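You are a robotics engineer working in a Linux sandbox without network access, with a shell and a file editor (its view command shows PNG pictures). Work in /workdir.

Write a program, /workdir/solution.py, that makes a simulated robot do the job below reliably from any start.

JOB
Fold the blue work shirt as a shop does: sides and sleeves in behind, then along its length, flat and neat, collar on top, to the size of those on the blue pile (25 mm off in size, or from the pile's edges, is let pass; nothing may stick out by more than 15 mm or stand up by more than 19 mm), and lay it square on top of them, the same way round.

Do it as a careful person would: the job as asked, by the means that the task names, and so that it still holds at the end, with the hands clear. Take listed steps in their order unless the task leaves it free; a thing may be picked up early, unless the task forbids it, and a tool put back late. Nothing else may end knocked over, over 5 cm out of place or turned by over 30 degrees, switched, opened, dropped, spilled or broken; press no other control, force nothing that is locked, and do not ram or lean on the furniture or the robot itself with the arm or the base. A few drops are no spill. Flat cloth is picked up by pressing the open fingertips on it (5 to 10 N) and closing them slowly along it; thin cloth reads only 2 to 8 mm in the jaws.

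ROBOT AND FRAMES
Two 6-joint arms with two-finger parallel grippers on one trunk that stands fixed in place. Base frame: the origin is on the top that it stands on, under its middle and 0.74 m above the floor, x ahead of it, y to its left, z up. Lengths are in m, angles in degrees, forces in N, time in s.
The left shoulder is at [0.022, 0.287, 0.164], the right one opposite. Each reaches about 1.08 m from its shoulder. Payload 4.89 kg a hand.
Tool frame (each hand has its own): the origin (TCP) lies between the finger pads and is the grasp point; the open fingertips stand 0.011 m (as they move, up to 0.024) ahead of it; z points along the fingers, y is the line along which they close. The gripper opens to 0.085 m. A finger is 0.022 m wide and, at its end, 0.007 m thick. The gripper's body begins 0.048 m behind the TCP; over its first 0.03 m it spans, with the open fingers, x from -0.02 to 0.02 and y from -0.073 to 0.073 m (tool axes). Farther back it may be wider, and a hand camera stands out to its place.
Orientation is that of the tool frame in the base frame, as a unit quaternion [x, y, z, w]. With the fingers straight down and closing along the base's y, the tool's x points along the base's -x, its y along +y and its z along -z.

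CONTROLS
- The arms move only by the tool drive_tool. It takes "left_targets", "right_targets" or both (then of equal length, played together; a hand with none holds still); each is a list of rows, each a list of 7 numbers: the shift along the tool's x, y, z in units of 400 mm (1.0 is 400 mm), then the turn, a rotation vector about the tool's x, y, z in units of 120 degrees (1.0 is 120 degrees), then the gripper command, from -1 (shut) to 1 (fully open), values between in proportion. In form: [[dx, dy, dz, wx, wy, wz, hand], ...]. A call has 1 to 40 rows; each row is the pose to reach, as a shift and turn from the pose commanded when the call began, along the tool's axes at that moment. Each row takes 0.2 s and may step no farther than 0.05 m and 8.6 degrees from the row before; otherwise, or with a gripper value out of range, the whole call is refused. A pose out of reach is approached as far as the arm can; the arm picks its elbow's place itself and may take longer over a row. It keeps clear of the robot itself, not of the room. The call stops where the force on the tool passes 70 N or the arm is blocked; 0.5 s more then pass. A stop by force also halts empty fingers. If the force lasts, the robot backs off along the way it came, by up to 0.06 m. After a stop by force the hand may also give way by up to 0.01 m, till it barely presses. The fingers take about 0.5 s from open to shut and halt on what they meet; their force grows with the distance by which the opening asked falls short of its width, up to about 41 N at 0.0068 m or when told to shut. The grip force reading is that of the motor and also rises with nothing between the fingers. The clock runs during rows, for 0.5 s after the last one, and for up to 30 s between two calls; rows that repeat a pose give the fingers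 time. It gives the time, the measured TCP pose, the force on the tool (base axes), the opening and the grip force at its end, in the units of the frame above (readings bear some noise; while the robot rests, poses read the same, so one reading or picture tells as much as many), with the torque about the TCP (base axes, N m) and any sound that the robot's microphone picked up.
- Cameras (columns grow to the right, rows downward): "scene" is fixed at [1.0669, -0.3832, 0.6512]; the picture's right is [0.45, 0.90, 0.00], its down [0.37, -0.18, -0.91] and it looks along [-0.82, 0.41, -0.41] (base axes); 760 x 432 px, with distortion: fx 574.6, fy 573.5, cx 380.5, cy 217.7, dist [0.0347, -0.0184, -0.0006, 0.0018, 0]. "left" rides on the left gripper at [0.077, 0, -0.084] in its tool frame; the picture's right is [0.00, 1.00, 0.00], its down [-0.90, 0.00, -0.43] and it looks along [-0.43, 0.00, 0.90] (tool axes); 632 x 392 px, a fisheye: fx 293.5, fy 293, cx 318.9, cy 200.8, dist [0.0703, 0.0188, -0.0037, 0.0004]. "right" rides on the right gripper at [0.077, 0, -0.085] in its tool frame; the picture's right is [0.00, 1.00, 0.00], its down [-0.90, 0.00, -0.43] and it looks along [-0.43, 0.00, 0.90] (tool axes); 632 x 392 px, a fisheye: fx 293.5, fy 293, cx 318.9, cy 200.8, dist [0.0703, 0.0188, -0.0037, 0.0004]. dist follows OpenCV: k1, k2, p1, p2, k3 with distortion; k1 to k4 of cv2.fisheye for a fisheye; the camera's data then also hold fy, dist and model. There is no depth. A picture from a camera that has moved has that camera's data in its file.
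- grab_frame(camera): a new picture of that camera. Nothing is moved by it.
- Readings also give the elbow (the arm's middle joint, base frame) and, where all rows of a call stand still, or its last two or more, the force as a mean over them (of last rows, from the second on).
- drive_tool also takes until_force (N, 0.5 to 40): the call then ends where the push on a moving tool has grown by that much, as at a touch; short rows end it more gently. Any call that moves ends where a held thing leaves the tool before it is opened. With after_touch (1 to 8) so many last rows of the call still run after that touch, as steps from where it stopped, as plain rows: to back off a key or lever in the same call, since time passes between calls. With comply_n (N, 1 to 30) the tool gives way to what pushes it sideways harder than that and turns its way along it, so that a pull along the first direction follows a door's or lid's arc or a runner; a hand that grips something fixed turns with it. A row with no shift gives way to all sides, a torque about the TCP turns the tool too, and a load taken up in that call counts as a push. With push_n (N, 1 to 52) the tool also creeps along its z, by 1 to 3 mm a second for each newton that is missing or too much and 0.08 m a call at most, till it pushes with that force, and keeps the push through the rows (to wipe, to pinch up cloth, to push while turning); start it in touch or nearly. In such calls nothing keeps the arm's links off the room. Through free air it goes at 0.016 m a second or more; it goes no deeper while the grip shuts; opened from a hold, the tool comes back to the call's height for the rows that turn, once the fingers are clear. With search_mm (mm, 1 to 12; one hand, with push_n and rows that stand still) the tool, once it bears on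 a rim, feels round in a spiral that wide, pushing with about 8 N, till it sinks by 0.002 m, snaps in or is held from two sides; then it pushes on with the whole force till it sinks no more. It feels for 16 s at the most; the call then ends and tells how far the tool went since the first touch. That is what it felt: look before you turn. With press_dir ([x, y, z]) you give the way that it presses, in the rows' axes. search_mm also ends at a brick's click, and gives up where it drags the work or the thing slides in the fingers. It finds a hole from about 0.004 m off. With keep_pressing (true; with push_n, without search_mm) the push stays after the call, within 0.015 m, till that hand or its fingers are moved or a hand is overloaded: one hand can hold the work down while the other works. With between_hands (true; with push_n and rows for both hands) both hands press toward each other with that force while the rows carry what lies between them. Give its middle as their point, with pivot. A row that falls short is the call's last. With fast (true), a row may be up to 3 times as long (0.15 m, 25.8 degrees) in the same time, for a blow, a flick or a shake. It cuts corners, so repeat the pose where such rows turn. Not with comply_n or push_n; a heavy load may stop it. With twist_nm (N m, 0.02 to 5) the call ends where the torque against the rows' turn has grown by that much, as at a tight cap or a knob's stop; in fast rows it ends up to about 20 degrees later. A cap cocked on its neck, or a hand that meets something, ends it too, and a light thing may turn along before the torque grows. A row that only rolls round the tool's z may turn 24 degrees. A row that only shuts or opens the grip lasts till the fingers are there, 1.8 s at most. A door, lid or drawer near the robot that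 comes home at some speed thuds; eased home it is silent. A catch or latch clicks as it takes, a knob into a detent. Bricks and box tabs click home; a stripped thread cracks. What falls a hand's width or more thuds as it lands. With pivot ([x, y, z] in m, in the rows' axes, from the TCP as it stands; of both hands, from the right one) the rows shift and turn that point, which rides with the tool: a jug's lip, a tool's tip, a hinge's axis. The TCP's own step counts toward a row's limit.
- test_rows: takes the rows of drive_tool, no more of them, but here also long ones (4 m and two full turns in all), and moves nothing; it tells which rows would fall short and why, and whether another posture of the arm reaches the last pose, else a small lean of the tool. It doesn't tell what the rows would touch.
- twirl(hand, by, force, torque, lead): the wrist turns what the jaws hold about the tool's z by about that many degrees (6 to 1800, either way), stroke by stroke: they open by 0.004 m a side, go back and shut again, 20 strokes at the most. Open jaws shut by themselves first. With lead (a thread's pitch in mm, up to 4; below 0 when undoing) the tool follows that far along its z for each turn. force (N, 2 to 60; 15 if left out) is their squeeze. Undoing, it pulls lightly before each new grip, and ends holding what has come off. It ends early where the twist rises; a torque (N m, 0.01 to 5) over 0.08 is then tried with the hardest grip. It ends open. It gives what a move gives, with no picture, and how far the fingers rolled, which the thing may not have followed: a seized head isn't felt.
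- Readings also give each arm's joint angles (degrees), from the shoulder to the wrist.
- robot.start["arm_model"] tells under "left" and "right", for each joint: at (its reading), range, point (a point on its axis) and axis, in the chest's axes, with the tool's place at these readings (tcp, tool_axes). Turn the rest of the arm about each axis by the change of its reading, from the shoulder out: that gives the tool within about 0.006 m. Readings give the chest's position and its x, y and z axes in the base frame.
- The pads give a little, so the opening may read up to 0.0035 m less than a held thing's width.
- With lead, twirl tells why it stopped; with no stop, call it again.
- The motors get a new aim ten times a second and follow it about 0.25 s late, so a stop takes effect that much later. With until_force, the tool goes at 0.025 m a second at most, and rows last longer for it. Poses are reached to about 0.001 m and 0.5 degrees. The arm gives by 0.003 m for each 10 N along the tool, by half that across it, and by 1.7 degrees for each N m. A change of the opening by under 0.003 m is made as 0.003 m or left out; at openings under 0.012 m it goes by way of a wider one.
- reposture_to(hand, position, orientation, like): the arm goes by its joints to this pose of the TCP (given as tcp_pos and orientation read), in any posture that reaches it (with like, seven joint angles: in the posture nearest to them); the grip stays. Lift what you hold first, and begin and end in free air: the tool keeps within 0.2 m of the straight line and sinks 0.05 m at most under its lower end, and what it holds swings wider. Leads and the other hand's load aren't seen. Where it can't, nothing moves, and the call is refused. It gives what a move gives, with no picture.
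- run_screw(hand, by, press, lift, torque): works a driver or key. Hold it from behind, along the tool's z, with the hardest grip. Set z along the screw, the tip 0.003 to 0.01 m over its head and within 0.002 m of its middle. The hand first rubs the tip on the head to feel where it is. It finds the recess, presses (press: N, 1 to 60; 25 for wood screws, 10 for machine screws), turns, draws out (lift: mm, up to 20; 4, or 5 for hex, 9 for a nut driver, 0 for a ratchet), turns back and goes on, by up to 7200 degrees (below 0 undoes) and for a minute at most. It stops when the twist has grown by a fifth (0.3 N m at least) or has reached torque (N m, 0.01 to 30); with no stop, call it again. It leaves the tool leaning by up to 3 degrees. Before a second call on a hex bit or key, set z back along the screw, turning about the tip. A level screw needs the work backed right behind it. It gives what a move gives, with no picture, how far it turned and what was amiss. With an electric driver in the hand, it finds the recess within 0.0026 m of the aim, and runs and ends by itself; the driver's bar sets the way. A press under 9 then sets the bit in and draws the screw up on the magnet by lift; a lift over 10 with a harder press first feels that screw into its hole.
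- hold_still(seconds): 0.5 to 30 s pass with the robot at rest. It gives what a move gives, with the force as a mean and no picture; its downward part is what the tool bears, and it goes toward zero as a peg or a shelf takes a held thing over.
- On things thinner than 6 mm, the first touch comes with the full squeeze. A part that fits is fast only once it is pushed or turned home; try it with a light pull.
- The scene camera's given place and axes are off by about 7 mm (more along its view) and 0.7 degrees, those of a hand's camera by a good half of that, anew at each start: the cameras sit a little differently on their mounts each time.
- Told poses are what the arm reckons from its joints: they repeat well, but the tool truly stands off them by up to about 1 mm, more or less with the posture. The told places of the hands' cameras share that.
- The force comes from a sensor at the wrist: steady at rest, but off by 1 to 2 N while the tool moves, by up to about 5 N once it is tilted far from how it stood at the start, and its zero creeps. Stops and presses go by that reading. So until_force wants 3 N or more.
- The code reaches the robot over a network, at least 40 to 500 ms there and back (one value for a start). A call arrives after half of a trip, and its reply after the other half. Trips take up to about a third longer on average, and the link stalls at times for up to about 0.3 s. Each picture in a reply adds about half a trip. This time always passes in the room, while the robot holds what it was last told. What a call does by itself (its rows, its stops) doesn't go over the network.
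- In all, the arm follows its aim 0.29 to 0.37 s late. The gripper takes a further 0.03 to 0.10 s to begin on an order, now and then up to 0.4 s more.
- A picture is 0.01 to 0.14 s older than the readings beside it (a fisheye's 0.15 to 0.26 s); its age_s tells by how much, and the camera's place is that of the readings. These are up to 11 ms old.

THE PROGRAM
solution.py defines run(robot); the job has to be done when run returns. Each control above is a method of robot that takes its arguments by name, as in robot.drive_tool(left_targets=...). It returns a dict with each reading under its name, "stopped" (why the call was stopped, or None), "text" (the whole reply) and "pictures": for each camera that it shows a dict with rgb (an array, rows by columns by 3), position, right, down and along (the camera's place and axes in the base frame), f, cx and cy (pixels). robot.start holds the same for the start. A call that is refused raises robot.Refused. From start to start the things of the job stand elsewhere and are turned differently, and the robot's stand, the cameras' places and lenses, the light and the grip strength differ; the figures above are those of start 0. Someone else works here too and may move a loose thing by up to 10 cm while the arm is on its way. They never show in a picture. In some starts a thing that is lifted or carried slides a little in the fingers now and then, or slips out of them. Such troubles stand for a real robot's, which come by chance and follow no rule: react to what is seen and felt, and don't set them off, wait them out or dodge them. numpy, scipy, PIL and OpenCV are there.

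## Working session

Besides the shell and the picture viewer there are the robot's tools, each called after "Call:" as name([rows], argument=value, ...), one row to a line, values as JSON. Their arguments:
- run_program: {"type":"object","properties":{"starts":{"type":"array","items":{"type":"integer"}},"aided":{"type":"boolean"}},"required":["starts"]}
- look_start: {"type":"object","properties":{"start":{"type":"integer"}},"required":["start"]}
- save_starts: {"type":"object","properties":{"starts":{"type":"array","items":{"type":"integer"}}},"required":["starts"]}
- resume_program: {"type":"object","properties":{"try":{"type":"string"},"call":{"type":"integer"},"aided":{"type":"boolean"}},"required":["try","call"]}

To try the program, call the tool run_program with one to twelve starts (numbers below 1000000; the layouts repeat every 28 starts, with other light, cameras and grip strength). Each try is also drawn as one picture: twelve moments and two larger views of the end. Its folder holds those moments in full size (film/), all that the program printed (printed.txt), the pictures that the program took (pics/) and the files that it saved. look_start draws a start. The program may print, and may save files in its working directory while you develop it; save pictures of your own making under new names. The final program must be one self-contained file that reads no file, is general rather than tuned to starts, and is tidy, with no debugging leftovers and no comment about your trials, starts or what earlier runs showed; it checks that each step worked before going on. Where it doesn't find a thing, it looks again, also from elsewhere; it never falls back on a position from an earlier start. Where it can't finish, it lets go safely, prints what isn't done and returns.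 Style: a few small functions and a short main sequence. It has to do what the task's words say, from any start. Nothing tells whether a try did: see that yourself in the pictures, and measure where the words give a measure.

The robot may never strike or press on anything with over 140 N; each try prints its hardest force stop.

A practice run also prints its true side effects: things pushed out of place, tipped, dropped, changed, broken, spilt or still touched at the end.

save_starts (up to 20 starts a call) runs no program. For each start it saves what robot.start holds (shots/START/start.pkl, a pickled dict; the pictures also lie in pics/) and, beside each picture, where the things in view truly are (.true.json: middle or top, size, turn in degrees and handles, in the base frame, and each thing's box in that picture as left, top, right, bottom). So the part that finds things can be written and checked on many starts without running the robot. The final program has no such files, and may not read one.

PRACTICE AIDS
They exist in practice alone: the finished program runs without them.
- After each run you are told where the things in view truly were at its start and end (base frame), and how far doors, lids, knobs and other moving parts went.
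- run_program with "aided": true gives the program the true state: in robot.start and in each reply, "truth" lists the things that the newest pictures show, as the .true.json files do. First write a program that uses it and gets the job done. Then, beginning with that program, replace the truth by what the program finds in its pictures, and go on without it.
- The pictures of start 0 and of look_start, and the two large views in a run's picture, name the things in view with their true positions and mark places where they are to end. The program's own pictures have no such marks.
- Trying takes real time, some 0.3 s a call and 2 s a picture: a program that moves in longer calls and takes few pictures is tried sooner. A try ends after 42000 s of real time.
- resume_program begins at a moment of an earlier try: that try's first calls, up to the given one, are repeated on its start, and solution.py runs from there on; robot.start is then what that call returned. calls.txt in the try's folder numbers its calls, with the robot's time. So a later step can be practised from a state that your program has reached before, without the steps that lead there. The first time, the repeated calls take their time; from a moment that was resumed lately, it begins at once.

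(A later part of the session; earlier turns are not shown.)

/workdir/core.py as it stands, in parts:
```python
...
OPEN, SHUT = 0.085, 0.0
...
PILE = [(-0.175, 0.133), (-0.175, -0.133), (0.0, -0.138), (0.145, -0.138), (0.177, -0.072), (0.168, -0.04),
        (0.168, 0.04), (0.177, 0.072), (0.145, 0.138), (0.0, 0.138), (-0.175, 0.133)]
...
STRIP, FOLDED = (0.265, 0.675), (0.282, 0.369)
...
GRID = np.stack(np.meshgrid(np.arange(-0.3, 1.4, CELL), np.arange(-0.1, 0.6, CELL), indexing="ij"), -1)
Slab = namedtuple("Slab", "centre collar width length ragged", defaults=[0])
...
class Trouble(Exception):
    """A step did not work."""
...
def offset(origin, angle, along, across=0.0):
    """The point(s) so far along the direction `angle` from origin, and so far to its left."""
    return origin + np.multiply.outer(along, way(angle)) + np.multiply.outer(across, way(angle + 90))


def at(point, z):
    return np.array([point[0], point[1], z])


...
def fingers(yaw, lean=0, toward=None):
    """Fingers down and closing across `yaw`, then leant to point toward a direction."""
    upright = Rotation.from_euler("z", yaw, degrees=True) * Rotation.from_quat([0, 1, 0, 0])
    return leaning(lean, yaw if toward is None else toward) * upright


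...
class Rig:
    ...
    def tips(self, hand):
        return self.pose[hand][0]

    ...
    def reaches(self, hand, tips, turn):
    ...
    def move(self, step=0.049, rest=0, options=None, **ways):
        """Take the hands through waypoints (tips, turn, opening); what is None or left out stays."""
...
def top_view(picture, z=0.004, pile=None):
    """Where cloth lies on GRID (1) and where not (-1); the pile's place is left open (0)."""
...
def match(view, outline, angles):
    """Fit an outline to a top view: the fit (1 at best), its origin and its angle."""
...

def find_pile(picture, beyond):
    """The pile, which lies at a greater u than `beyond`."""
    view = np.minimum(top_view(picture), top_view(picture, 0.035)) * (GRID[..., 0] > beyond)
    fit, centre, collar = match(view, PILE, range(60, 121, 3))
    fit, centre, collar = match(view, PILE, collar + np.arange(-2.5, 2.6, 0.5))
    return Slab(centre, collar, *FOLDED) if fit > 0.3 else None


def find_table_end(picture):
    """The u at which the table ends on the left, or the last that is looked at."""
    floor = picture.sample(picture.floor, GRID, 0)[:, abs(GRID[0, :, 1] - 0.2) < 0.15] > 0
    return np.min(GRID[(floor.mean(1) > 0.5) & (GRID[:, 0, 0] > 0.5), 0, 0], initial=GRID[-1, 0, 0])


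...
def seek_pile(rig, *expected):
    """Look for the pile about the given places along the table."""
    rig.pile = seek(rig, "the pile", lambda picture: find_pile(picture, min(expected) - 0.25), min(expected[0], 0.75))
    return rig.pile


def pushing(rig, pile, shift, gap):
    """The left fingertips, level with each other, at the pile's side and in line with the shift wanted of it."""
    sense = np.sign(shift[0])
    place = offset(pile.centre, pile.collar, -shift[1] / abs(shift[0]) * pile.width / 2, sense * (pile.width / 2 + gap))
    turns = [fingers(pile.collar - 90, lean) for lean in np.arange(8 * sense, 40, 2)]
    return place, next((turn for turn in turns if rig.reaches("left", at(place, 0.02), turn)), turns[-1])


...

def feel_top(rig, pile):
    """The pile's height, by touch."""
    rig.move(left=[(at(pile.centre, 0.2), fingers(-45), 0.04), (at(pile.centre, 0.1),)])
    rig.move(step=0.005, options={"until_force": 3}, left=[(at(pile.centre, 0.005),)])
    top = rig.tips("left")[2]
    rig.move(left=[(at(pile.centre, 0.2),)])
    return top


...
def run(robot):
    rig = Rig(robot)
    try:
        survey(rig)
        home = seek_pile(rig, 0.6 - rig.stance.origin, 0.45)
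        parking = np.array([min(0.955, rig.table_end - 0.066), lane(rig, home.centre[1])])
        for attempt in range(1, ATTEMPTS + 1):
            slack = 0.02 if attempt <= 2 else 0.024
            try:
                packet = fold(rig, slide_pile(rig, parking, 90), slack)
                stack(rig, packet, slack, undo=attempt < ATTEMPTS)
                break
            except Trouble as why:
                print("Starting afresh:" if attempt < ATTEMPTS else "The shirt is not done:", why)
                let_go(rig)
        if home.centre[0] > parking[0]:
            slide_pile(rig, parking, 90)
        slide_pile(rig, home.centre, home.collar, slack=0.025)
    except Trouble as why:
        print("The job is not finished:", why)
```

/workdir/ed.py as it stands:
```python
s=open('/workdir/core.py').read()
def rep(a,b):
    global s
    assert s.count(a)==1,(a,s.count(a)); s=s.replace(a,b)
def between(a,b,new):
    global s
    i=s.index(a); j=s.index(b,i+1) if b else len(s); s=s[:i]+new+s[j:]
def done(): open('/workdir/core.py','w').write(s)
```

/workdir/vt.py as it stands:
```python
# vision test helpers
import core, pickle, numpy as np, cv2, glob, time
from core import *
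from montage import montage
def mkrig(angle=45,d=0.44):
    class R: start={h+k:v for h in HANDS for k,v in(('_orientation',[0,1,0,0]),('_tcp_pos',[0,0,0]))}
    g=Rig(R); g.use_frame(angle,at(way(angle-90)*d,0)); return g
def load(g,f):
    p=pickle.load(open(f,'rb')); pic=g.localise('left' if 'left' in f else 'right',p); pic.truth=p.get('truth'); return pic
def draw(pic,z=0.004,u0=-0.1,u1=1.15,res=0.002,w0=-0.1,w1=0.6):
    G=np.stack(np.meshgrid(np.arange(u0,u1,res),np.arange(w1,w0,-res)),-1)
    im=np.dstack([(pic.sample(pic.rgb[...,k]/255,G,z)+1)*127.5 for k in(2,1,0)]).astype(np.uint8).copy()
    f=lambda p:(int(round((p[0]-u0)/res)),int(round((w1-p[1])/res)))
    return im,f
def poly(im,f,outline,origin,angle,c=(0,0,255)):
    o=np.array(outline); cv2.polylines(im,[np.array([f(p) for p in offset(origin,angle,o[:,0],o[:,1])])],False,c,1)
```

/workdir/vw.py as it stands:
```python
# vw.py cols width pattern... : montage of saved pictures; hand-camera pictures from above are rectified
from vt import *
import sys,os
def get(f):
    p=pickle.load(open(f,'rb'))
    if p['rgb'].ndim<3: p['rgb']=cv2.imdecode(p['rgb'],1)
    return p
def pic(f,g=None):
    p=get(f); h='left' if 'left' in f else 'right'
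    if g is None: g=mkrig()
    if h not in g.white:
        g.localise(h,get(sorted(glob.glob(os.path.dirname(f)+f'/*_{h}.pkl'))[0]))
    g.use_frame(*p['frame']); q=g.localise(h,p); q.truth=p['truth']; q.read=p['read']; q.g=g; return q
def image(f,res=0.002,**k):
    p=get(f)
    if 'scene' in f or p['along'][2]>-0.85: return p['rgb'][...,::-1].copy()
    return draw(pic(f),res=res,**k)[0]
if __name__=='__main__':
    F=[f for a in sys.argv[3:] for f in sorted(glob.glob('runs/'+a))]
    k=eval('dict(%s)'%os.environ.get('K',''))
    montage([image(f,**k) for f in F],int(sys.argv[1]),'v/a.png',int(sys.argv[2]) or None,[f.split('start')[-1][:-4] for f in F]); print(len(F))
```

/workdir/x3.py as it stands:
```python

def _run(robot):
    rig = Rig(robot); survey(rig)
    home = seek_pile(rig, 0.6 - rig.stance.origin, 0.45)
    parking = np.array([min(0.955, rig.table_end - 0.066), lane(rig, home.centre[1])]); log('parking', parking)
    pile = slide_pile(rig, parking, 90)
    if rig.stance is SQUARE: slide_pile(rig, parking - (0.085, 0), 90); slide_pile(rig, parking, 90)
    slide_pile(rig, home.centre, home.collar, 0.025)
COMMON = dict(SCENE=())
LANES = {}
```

View /workdir/v/a.png

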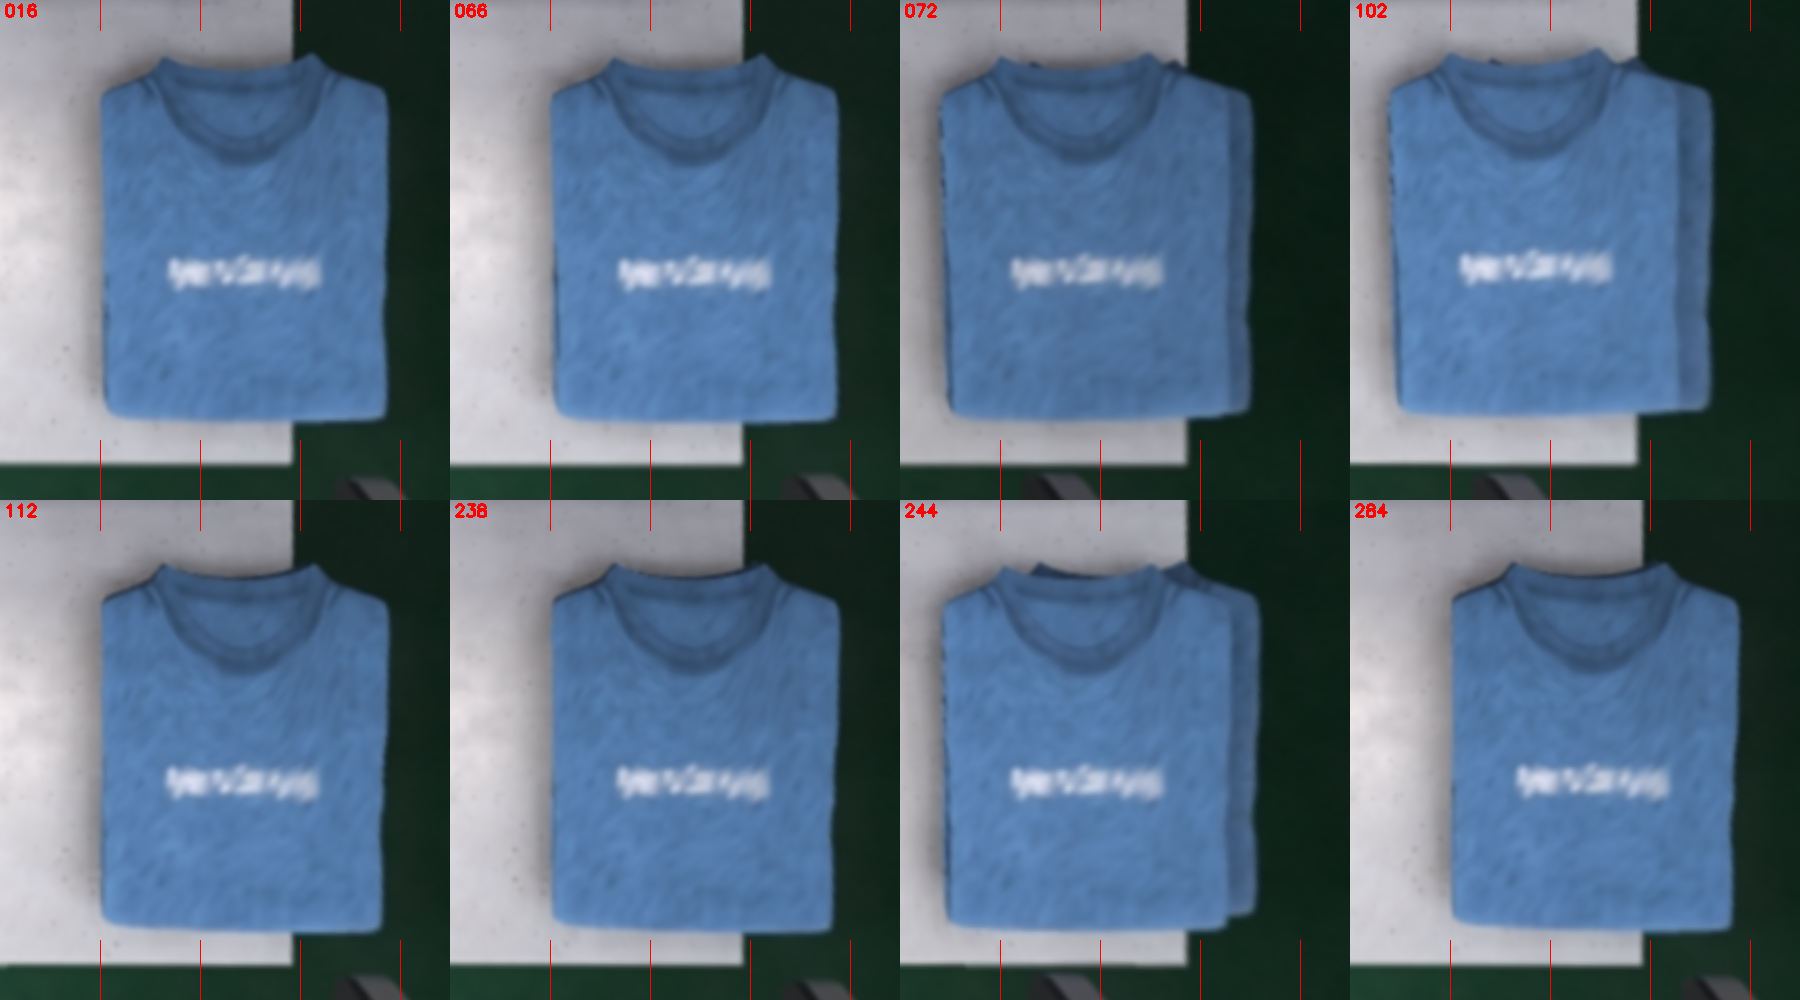

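```bash
cd /workdir && python - <<'E'
from ed import *
between('def find_pile(', 'def find_table_end', '''def find_pile(picture, beyond):
    """The pile, with or without the shirt on it, which lies at a greater u than `beyond`."""
    views = [np.minimum(top_view(picture), top_view(picture, top)) * (GRID[..., 0] > beyond) for top in (0.035, 0.062)]
    collar = match(views[0] + views[1], PILE, range(60, 121, 3))[2]
    fits = [match(view, PILE, collar + np.arange(-3, 3.1, 0.5)) for view in views]
    fit, centre, collar = max(fits, key=lambda found: found[0])
    return Slab(centre, collar, *FOLDED) if fit > 0.3 else None


''')
between('def pushing(', 'def feel_top', '''def pushing(rig, pile, shift, gap, z):
    """The left fingertips, level with each other, at the pile's side and in line with the shift wanted of it."""
    sense = np.sign(shift[0])
    place = offset(pile.centre, pile.collar, -shift[1] / abs(shift[0]) * pile.width / 2, sense * (pile.width / 2 + gap))
    turns = [fingers(pile.collar - 90, lean) for lean in np.arange(8 * sense, 40, 2)]
    return at(place, z), next((turn for turn in turns if rig.reaches("left", at(place, 0.02), turn)), turns[-1]), OPEN


def push_pile(rig, pile, shift, spin, gap):
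    """Give the pile one push, which starts `gap` away from it; gives where it then lies."""
    overhang, z = pile.centre[0] + pile.width / 2 - rig.table_end, 0.007
    if shift[0] < 0 and overhang > 0.04:  # it sags beyond the table's end, so bring it in from lower down first
        shift, z = (0.02 - overhang, 0), -0.012
    far = abs(shift[0])
    shift = np.array([shift[0], np.clip(shift[1], -0.6 * far, 0.6 * far)])
    goal = pile._replace(centre=pile.centre + shift, collar=pile.collar + np.clip(spin, -60 * far, 60 * far))
    rig.move(left=[pushing(rig, pile, shift, gap, height) for height in (0.2, 0.05)])
    rig.move(step=0.005, options={"until_force": 8}, left=[pushing(rig, pile, shift, gap, z)])
    if not rig.state["stopped"] and rig.tips("left")[2] < z + 0.006:
        rig.move(step=0.02, options={"until_force": 20},
                 left=[pushing(rig, pile, shift, 0.01, z), pushing(rig, goal, shift, 0.01, z - 0.001)])
    rig.move(left=[(rig.tips("left") + (-0.025 * np.sign(shift[0]), 0, lift),) for lift in (0.01, 0.19)])
    return seek_pile(rig, goal.centre[0], pile.centre[0])


def slide_pile(rig, centre, collar, slack=0.015):
    """Push the pile along the table with the left hand's fingertips; gives where it then lies.

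    It can be steered inward or outward only on its way along u; where that way is too short, it goes farther and back.
    """
    pile = seek_pile(rig, rig.pile.centre[0])
    room = min(rig.table_end - 0.07, 0.96 - rig.stance.origin) - centre[0]
    for gap in np.linspace(0.045, 0.07, 7):
        du, dw = centre - pile.centre
        if abs(du) < slack + 0.005 and abs(dw) < slack:
            return pile
        if du > -0.02 and abs(dw) > max(du / 2, slack) and room > 0.08:
            du, dw = du + 0.08, max(dw, dw / 4)
        elif abs(du) < 0.02:
            du, dw = -0.08, dw / 4
        pile = push_pile(rig, pile, (du, dw), collar - pile.collar, gap)
    raise Trouble("the pile did not slide")


''')
rep('''            slide_pile(rig, parking, 90)
        slide_pile(rig, home''','''            slide_pile(rig, parking, 90, slack=0.04)
        slide_pile(rig, home''')
done()
E
python - <<'E'
from vw import *
import glob, core_v8
import collections
n=0
for d in sorted(glob.glob('runs/032*'))+sorted(glob.glob('runs/031*')):
    out=[]
    for f in sorted(glob.glob(d+'/*_left.pkl')):
        if 'seek_pile' not in get(f)['where']: continue
        p=pic(f); b=0.35 if p.g.angle<70 else 0.2
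        s0=core_v8.find_pile(p,b); b=s0.centre[0]-0.25
        views = [np.minimum(top_view(p), top_view(p, top)) * (GRID[..., 0] > b) for top in (0.035, 0.062)]
        s=find_pile(p,b); fits=[round(match(v,PILE,[s.collar])[0],2) for v in views]
        out.append(f"{f.split('/')[-1][:3]} {fits} {((s.centre-s0.centre)*1000).round().astype(int).tolist()} {s.collar-s0.collar}")
        if len(out)>11: break
    print(d[5:],' | '.join(out))
E
```

```text
032_start308 008 [0.81, 0.45] [0, 0] 0.0 | 010 [0.81, 0.46] [0, 0] 0.0 | 016 [0.82, 0.43] [0, 0] 0.0 | 066 [0.82, 0.43] [0, 0] 0.0 | 072 [0.83, 0.44] [0, 0] 0.0 | 097 [0.49, 0.72] [3, 15] -0.5 | 103 [0.48, 0.72] [3, 15] 0.5
032_start310 008 [0.79, 0.41] [0, 0] 0.0 | 010 [0.82, 0.44] [0, 0] 0.0 | 016 [0.82, 0.42] [0, 0] 0.0 | 067 [0.82, 0.41] [0, 0] 0.0 | 073 [0.81, 0.42] [0, 0] 0.0 | 098 [0.43, 0.74] [-13, 13] 3.0 | 104 [0.42, 0.7] [-19, 15] 3.0 | 110 [0.42, 0.7] [-18, 16] 3.5 | 116 [0.42, 0.71] [-17, 15] 2.0 | 122 [0.43, 0.71] [-16, 15] 3.0
032_start311 008 [0.83, 0.47] [0, 0] 0.0 | 010 [0.83, 0.47] [0, 0] 0.0 | 016 [0.85, 0.43] [0, 0] 0.0 | 066 [0.85, 0.43] [0, 0] 0.0 | 072 [0.85, 0.44] [0, 0] 0.0 | 097 [0.45, 0.78] [-13, 16] 3.0 | 103 [0.43, 0.76] [-8, 15] 2.0
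032_start313 008 [0.76, 0.42] [0, 0] 0.0 | 010 [0.75, 0.42] [0, 0] 0.0 | 016 [0.78, 0.41] [0, 0] 0.0 | 022 [0.75, 0.4] [0, 0] 0.0 | 028 [0.72, 0.4] [0, 0] 0.0 | 090 [0.71, 0.4] [0, 0] 0.0 | 096 [0.69, 0.4] [0, 0] 0.0 | 120 [0.47, 0.81] [-7, 19] 3.0 | 126 [0.47, 0.72] [-2, -9] 1.5 | 128 [0.47, 0.71] [-2, -9] 1.5 | 134 [0.42, 0.72] [0, 6] 0.0 | 140 [0.42, 0.74] [-26, 6] 1.0
032_start314 008 [0.84, 0.41] [0, 0] 0.0 | 010 [0.84, 0.46] [0, 0] 0.0 | 016 [0.84, 0.43] [0, 0] 0.0 | 082 [0.84, 0.43] [0, 0] 0.0 | 088 [0.84, 0.44] [0, 0] 0.0 | 113 [0.46, 0.7] [-6, 19] 4.0 | 119 [0.45, 0.7] [-4, 16] 2.5
032_start316 008 [0.87, 0.57] [0, 0] 0.0 | 010 [0.85, 0.59] [0, 0] 0.0 | 016 [0.88, 0.5] [0, 0] 0.0 | 066 [0.88, 0.51] [0, 0] 0.0 | 072 [0.85, 0.55] [0, 0] 0.0 | 097 [0.5, 0.68] [-3, 18] 0.5 | 103 [0.45, 0.68] [-4, 19] 2.5
032_start319 008 [0.86, 0.45] [0, 0] 0.0 | 010 [0.85, 0.48] [0, 0] 0.0 | 016 [0.86, 0.44] [0, 0] 0.0 | 066 [0.87, 0.43] [0, 0] 0.0 | 072 [0.86, 0.48] [0, 0] 0.0 | 100 [0.57, 0.77] [5, -3] -1.0 | 106 [0.54, 0.74] [6, -6] 0.5
032_start320 008 [0.79, 0.46] [0, 0] 0.0 | 010 [0.79, 0.46] [0, 0] 0.0 | 016 [0.83, 0.41] [0, 0] 0.0 | 022 [0.81, 0.44] [0, 0] 0.0 | 028 [0.83, 0.44] [0, 0] 0.0 | 079 [0.82, 0.46] [0, 0] 0.0 | 085 [0.78, 0.43] [0, 0] 0.0 | 107 [0.41, 0.58] [-20, 15] 2.0 | 113 [0.35, 0.47] [-37, 16] 2.5 | 119 [0.36, 0.46] [-36, 16] 3.5 | 125 [0.38, 0.46] [-20, 12] 1.5 | 131 [0.38, 0.46] [-20, 12] 1.5
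032_start321 008 [0.75, 0.41] [0, 0] 0.0 | 010 [0.73, 0.4] [0, 0] 0.0 | 016 [0.74, 0.43] [0, 0] 0.0 | 071 [0.76, 0.42] [0, 0] 0.0 | 077 [0.74, 0.42] [0, 0] 0.0 | 102 [0.46, 0.56] [-21, 15] 0.0 | 108 [0.35, 0.51] [-24, 13] 4.5
032_start322 008 [0.76, 0.43] [0, 0] 0.0 | 010 [0.75, 0.4] [0, 0] 0.0 | 016 [0.75, 0.42] [0, 0] 0.0 | 082 [0.75, 0.42] [0, 0] 0.0 | 088 [0.75, 0.42] [0, 0] 0.0 | 105 [0.75, 0.43] [0, 0] 0.0 | 111 [0.75, 0.4] [0, 0] 0.0 | 238 [0.75, 0.42] [0, 0] 0.0 | 244 [0.74, 0.4] [0, 0] 0.0 | 269 [0.58, 0.78] [3, 3] 0.5 | 275 [0.58, 0.8] [-5, 12] 1.5
032_start330 008 [0.82, 0.52] [-2, 0] 1.5 | 010 [0.84, 0.49] [-2, 0] 1.5 | 016 [0.89, 0.44] [0, 0] 0.0 | 066 [0.87, 0.45] [0, 0] 0.0 | 072 [0.69, 0.55] [0, 0] 0.0 | 078 [0.67, 0.56] [0, 0] 0.0 | 084 [0.65, 0.56] [0, 0] 0.0 | 090 [0.66, 0.57] [0, 0] 0.0 | 096 [0.65, 0.63] [0, 0] 0.0 | 102 [0.64, 0.65] [3, 12] -0.5 | 106 [0.62, 0.47] [0, 0] 0.0 | 112 [0.88, 0.46] [0, 0] 0.0
032_start341 008 [0.74, 0.42] [0, 0] 0.0 | 010 [0.75, 0.41] [0, 0] 0.0 | 016 [0.78, 0.43] [0, 0] 0.0 | 022 [0.76, 0.43] [0, 0] 0.0 | 028 [0.72, 0.4] [0, 0] 0.0 | 090 [0.73, 0.4] [0, 0] 0.0 | 096 [0.71, 0.42] [0, 0] 0.0 | 120 [0.48, 0.8] [-7, 16] 2.5 | 126 [0.48, 0.71] [-1, -3] -1.0 | 128 [0.48, 0.72] [0, -3] -0.5 | 134 [0.45, 0.71] [2, 3] -1.0 | 140 [0.46, 0.75] [2, 0] -1.0
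031_start12 008 [0.73, 0.43] [0, 0] 0.0 | 010 [0.73, 0.43] [0, 0] 0.0 | 016 [0.73, 0.41] [0, 0] 0.0 | 022 [0.74, 0.41] [0, 0] 0.0 | 028 [0.72, 0.4] [0, 0] 0.0 | 030 [0.73, 0.4] [0, 0] 0.0 | 036 [0.72, 0.41] [0, 0] 0.0 | 038 [0.73, 0.42] [0, 0] 0.0 | 044 [0.75, 0.42] [0, 0] 0.0 | 046 [0.76, 0.4] [0, 0] 0.0 | 052 [0.72, 0.41] [0, 0] 0.0 | 058 [0.73, 0.41] [0, 0] 0.0
031_start33 008 [0.75, 0.42] [0, 0] 0.0 | 010 [0.75, 0.42] [0, 0] 0.0 | 016 [0.76, 0.41] [0, 0] 0.0 | 022 [0.71, 0.4] [0, 0] 0.0 | 028 [0.71, 0.4] [0, 0] 0.0 | 030 [0.72, 0.4] [0, 0] 0.0 | 036 [0.73, 0.39] [0, 0] 0.0 | 038 [0.72, 0.39] [0, 0] 0.0 | 044 [0.69, 0.37] [0, 0] 0.0 | 046 [0.69, 0.38] [0, 0] 0.0 | 052 [0.78, 0.42] [0, 0] 0.0 | 058 [0.79, 0.43] [0, 0] 0.0
031_start40 008 [0.75, 0.45] [0, 0] 0.0 | 010 [0.73, 0.42] [0, 0] 0.0 | 016 [0.79, 0.42] [0, 0] 0.0 | 018 [0.79, 0.41] [0, 0] 0.0 | 024 [0.81, 0.43] [0, 0] 0.0 | 026 [0.82, 0.44] [0, 0] 0.0 | 032 [0.81, 0.43] [0, 0] 0.0 | 034 [0.79, 0.43] [0, 0] 0.0 | 040 [0.74, 0.42] [0, 0] 0.0 | 046 [0.74, 0.4] [0, 0] 0.0
031_start5 008 [0.8, 0.46] [0, 0] 0.0 | 010 [0.81, 0.45] [0, 0] 0.0 | 016 [0.85, 0.44] [0, 0] 0.0 | 022 [0.84, 0.43] [0, 0] 0.0 | 028 [0.87, 0.44] [0, 0] 0.0 | 030 [0.86, 0.44] [0, 0] 0.0 | 036 [0.85, 0.51] [0, 0] 0.0 | 038 [0.83, 0.5] [0, 0] 0.0 | 044 [0.82, 0.43] [0, 0] 0.0 | 046 [0.82, 0.43] [0, 0] 0.0 | 052 [0.86, 0.46] [0, 0] 0.0 | 058 [0.88, 0.46] [0, 0] 0.0
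031_start61 008 [0.8, 0.44] [0, 0] 0.0 | 010 [0.78, 0.42] [0, 0] 0.0 | 016 [0.82, 0.41] [0, 0] 0.0 | 022 [0.79, 0.41] [0, 0] 0.0 | 028 [0.82, 0.4] [0, 0] 0.0 | 030 [0.82, 0.42] [0, 0] 0.0 | 036 [0.79, 0.44] [0, 0] 0.0 | 038 [0.79, 0.43] [0, 0] 0.0 | 044 [0.77, 0.41] [0, 0] 0.0 | 046 [0.77, 0.41] [0, 0] 0.0 | 052 [0.79, 0.42] [0, 0] 0.0 | 058 [0.81, 0.44] [0, 0] 0.0
031_start89 008 [0.62, 0.39] [0, 0] 0.0 | 010 [0.63, 0.39] [0, 0] 0.0 | 016 [0.6, 0.39] [0, 0] 0.0 | 022 [0.57, 0.38] [0, 0] 0.0 | 028 [0.58, 0.39] [0, 0] 0.0 | 030 [0.58, 0.39] [0, 0] 0.0 | 036 [0.6, 0.37] [0, 0] 0.0 | 038 [0.6, 0.37] [0, 0] 0.0 | 044 [0.56, 0.37] [0, 0] 0.0 | 046 [0.56, 0.35] [0, 0] 0.0 | 052 [0.58, 0.39] [0, 0] 0.0 | 058 [0.63, 0.43] [0, 0] 0.0
```

```bash
cd /workdir && cat core.py dev.py x3.py > solution.py; python -c "import solution"; awk 'length>120' core.py; python mock.py 22 11 5 2>&1 | grep -E "pile|^start" | cut -c1-200
```

```text
Starting afresh: the pile did not slide
Starting afresh: the pile did not slide
Starting afresh: the pile did not slide
Starting afresh: the pile did not slide
Starting afresh: the pile did not slide
The shirt is not done: the pile did not slide
start 22 calls 233 time 738 {'survey>call': 5, 'survey>seek': 2, 'seek_pile>seek': 1, 'slide_pile>seek_pile': 13, 'slide_pile>push_pile': 695, 'let_go>call': 22}
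Starting afresh: the pile did not slide
Starting afresh: the pile did not slide
Starting afresh: the pile did not slide
Starting afresh: the pile did not slide
Starting afresh: the pile did not slide
The shirt is not done: the pile did not slide
start 11 calls 233 time 737 {'survey>call': 4, 'survey>seek': 2, 'seek_pile>seek': 1, 'slide_pile>seek_pile': 13, 'slide_pile>push_pile': 695, 'let_go>call': 22}
Starting afresh: the pile did not slide
Starting afresh: the pile did not slide
Starting afresh: the pile did not slide
Starting afresh: the pile did not slide
Starting afresh: the pile did not slide
The shirt is not done: the pile did not slide
The job is not finished: the pile did not slide
start 5 calls 268 time 782 {'survey>call': 5, 'survey>seek': 2, 'seek_pile>seek': 2, 'slide_pile>seek_pile': 12, 'slide_pile>push_pile': 738, 'let_go>call': 23}
```

Call:
run_program(starts=[330,22,50,302,89,5,320,319,316], aided=true)

```text
start 330: the program ran to its end; ended at 101 s after 30 calls; force stops 0; side effects: none; picture: runs/033_start330/film.png
truly, at the start (base frame, m): blue work shirt middle [0.206, -0.061, 0.045], its own corners (two of the hem, then the upper outer ends) [[0.197, -0.068, 0.055], [0.277, -0.11, 0.002], [0.213, -0.087, 0.001], [0.29, 0.033, 0.001]], the middle of its top edge [0.236, -0.035, 0.004], 13% lying open; folded blue work shirt middle [0.442, 0.207, 0.029], turned 43.0 degrees; folded blue work shirt middle [0.446, 0.218, 0.009], turned 41.0 degrees
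truly, at the end (base frame, m): blue work shirt middle [0.206, -0.061, 0.045], its own corners (two of the hem, then the upper outer ends) [[0.197, -0.068, 0.055], [0.277, -0.11, 0.002], [0.213, -0.087, 0.001], [0.29, 0.033, 0.001]], the middle of its top edge [0.236, -0.035, 0.004], 13% lying open

start 22: the program ran to its end; ended at 97 s after 30 calls; force stops 0; side effects: none; picture: runs/033_start22/film.png
truly, at the start (base frame, m): blue work shirt middle [0.206, -0.061, 0.045], its own corners (two of the hem, then the upper outer ends) [[0.197, -0.068, 0.055], [0.277, -0.11, 0.002], [0.213, -0.087, 0.001], [0.29, 0.033, 0.001]], the middle of its top edge [0.236, -0.035, 0.004], 13% lying open; folded blue work shirt middle [0.442, 0.207, 0.029], turned 43.0 degrees; folded blue work shirt middle [0.446, 0.218, 0.009], turned 41.0 degrees
truly, at the end (base frame, m): blue work shirt middle [0.206, -0.061, 0.045], its own corners (two of the hem, then the upper outer ends) [[0.197, -0.068, 0.055], [0.277, -0.11, 0.002], [0.213, -0.087, 0.001], [0.29, 0.033, 0.001]], the middle of its top edge [0.236, -0.035, 0.004], 13% lying open

start 50: the program ran to its end; ended at 93 s after 30 calls; force stops 0; side effects: none; picture: runs/033_start50/film.png
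truly, at the start (base frame, m): blue work shirt middle [0.206, -0.061, 0.045], its own corners (two of the hem, then the upper outer ends) [[0.197, -0.068, 0.055], [0.277, -0.11, 0.002], [0.213, -0.087, 0.001], [0.29, 0.033, 0.001]], the middle of its top edge [0.236, -0.035, 0.004], 13% lying open; folded blue work shirt middle [0.442, 0.207, 0.029], turned 43.0 degrees; folded blue work shirt middle [0.446, 0.218, 0.009], turned 41.0 degrees
truly, at the end (base frame, m): blue work shirt middle [0.206, -0.061, 0.045], its own corners (two of the hem, then the upper outer ends) [[0.197, -0.068, 0.055], [0.277, -0.11, 0.002], [0.213, -0.087, 0.001], [0.29, 0.033, 0.001]], the middle of its top edge [0.236, -0.035, 0.004], 13% lying open

start 302: the program ran to its end; ended at 107 s after 30 calls; force stops 0; side effects: none; picture: runs/033_start302/film.png
truly, at the start (base frame, m): blue work shirt middle [0.206, -0.061, 0.045], its own corners (two of the hem, then the upper outer ends) [[0.197, -0.068, 0.055], [0.277, -0.11, 0.002], [0.213, -0.087, 0.001], [0.29, 0.033, 0.001]], the middle of its top edge [0.236, -0.035, 0.004], 13% lying open; folded blue work shirt middle [0.442, 0.207, 0.029], turned 43.0 degrees; folded blue work shirt middle [0.446, 0.218, 0.009], turned 41.0 degrees
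truly, at the end (base frame, m): blue work shirt middle [0.206, -0.061, 0.045], its own corners (two of the hem, then the upper outer ends) [[0.197, -0.068, 0.055], [0.277, -0.11, 0.002], [0.213, -0.087, 0.001], [0.29, 0.033, 0.001]], the middle of its top edge [0.236, -0.035, 0.004], 13% lying open

start 89: the program ran to its end; ended at 160 s after 58 calls; force stops 0; side effects: none; picture: runs/033_start89/film.png
truly, at the start (base frame, m): blue work shirt middle [0.217, 0.201, 0.045], its own corners (two of the hem, then the upper outer ends) [[0.213, 0.189, 0.055], [0.303, 0.193, 0.002], [0.236, 0.181, 0.001], [0.243, 0.324, 0.001]], the middle of its top edge [0.23, 0.237, 0.004], 13% lying open; folded blue work shirt middle [0.259, 0.667, 0.029], turned 89.0 degrees; folded blue work shirt middle [0.254, 0.677, 0.009], turned 87.0 degrees
truly, at the end (base frame, m): blue work shirt middle [0.233, 0.24, 0.038], its own corners (two of the hem, then the upper outer ends) [[0.256, 0.251, 0.036], [0.313, 0.267, 0.001], [0.237, 0.184, 0.001], [0.231, 0.347, 0.003]], the middle of its top edge [0.23, 0.24, 0.004], 15% lying open

start 5: the program ran to its end; ended at 153 s after 58 calls; force stops 0; side effects: none; picture: runs/033_start5/film.png
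truly, at the start (base frame, m): blue work shirt middle [0.217, 0.201, 0.045], its own corners (two of the hem, then the upper outer ends) [[0.213, 0.189, 0.055], [0.303, 0.193, 0.002], [0.236, 0.181, 0.001], [0.243, 0.324, 0.001]], the middle of its top edge [0.23, 0.237, 0.004], 13% lying open; folded blue work shirt middle [0.259, 0.667, 0.029], turned 89.0 degrees; folded blue work shirt middle [0.254, 0.677, 0.009], turned 87.0 degrees
truly, at the end (base frame, m): blue work shirt middle [0.223, 0.212, 0.042], its own corners (two of the hem, then the upper outer ends) [[0.219, 0.198, 0.054], [0.307, 0.221, 0.002], [0.236, 0.182, 0.001], [0.241, 0.323, 0.002]], the middle of its top edge [0.23, 0.237, 0.004], 13% lying open

start 320: the program ran to its end; ended at 169 s after 58 calls; force stops 0; side effects: none; picture: runs/033_start320/film.png
truly, at the start (base frame, m): blue work shirt middle [0.286, 0.141, 0.045], its own corners (two of the hem, then the upper outer ends) [[0.286, 0.13, 0.055], [0.371, 0.16, 0.001], [0.31, 0.129, 0.001], [0.275, 0.267, 0.001]], the middle of its top edge [0.287, 0.18, 0.004], 13% lying open; folded blue work shirt middle [0.291, 0.659, 0.029], turned 91.0 degrees; folded blue work shirt middle [0.284, 0.666, 0.009], turned 89.0 degrees
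truly, at the end (base frame, m): blue work shirt middle [0.286, 0.141, 0.045], its own corners (two of the hem, then the upper outer ends) [[0.286, 0.13, 0.055], [0.371, 0.16, 0.002], [0.31, 0.129, 0.001], [0.275, 0.267, 0.001]], the middle of its top edge [0.287, 0.18, 0.004], 13% lying open

start 319: the program ran to its end; ended at 57 s after 24 calls; force stops 0; side effects: none; picture: runs/033_start319/film.png
truly, at the start (base frame, m): blue work shirt middle [0.354, -0.043, 0.045], its own corners (two of the hem, then the upper outer ends) [[0.345, -0.051, 0.055], [0.426, -0.092, 0.002], [0.361, -0.069, 0.001], [0.436, 0.052, 0.001]], the middle of its top edge [0.383, -0.018, 0.004], 13% lying open; folded blue work shirt middle [0.726, 0.349, 0.029], turned 53.0 degrees; folded blue work shirt middle [0.722, 0.352, 0.009], turned 50.0 degrees
truly, at the end (base frame, m): blue work shirt middle [0.354, -0.043, 0.045], its own corners (two of the hem, then the upper outer ends) [[0.345, -0.051, 0.055], [0.426, -0.092, 0.002], [0.361, -0.069, 0.001], [0.436, 0.052, 0.001]], the middle of its top edge [0.383, -0.018, 0.004], 13% lying open

start 316: the program ran to its end; ended at 60 s after 24 calls; force stops 0; side effects: none; picture: runs/033_start316/film.png
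truly, at the start (base frame, m): blue work shirt middle [0.306, -0.031, 0.045], its own corners (two of the hem, then the upper outer ends) [[0.299, -0.041, 0.055], [0.389, -0.057, 0.002], [0.32, -0.054, 0.001], [0.359, 0.083, 0.001]], the middle of its top edge [0.327, 0.002, 0.004], 13% lying open; folded blue work shirt middle [0.674, 0.339, 0.029], turned 44.0 degrees; folded blue work shirt middle [0.677, 0.35, 0.009], turned 41.0 degrees
truly, at the end (base frame, m): blue work shirt middle [0.306, -0.031, 0.045], its own corners (two of the hem, then the upper outer ends) [[0.299, -0.041, 0.055], [0.389, -0.057, 0.002], [0.32, -0.054, 0.001], [0.359, 0.083, 0.001]], the middle of its top edge [0.327, 0.002, 0.004], 13% lying open
```

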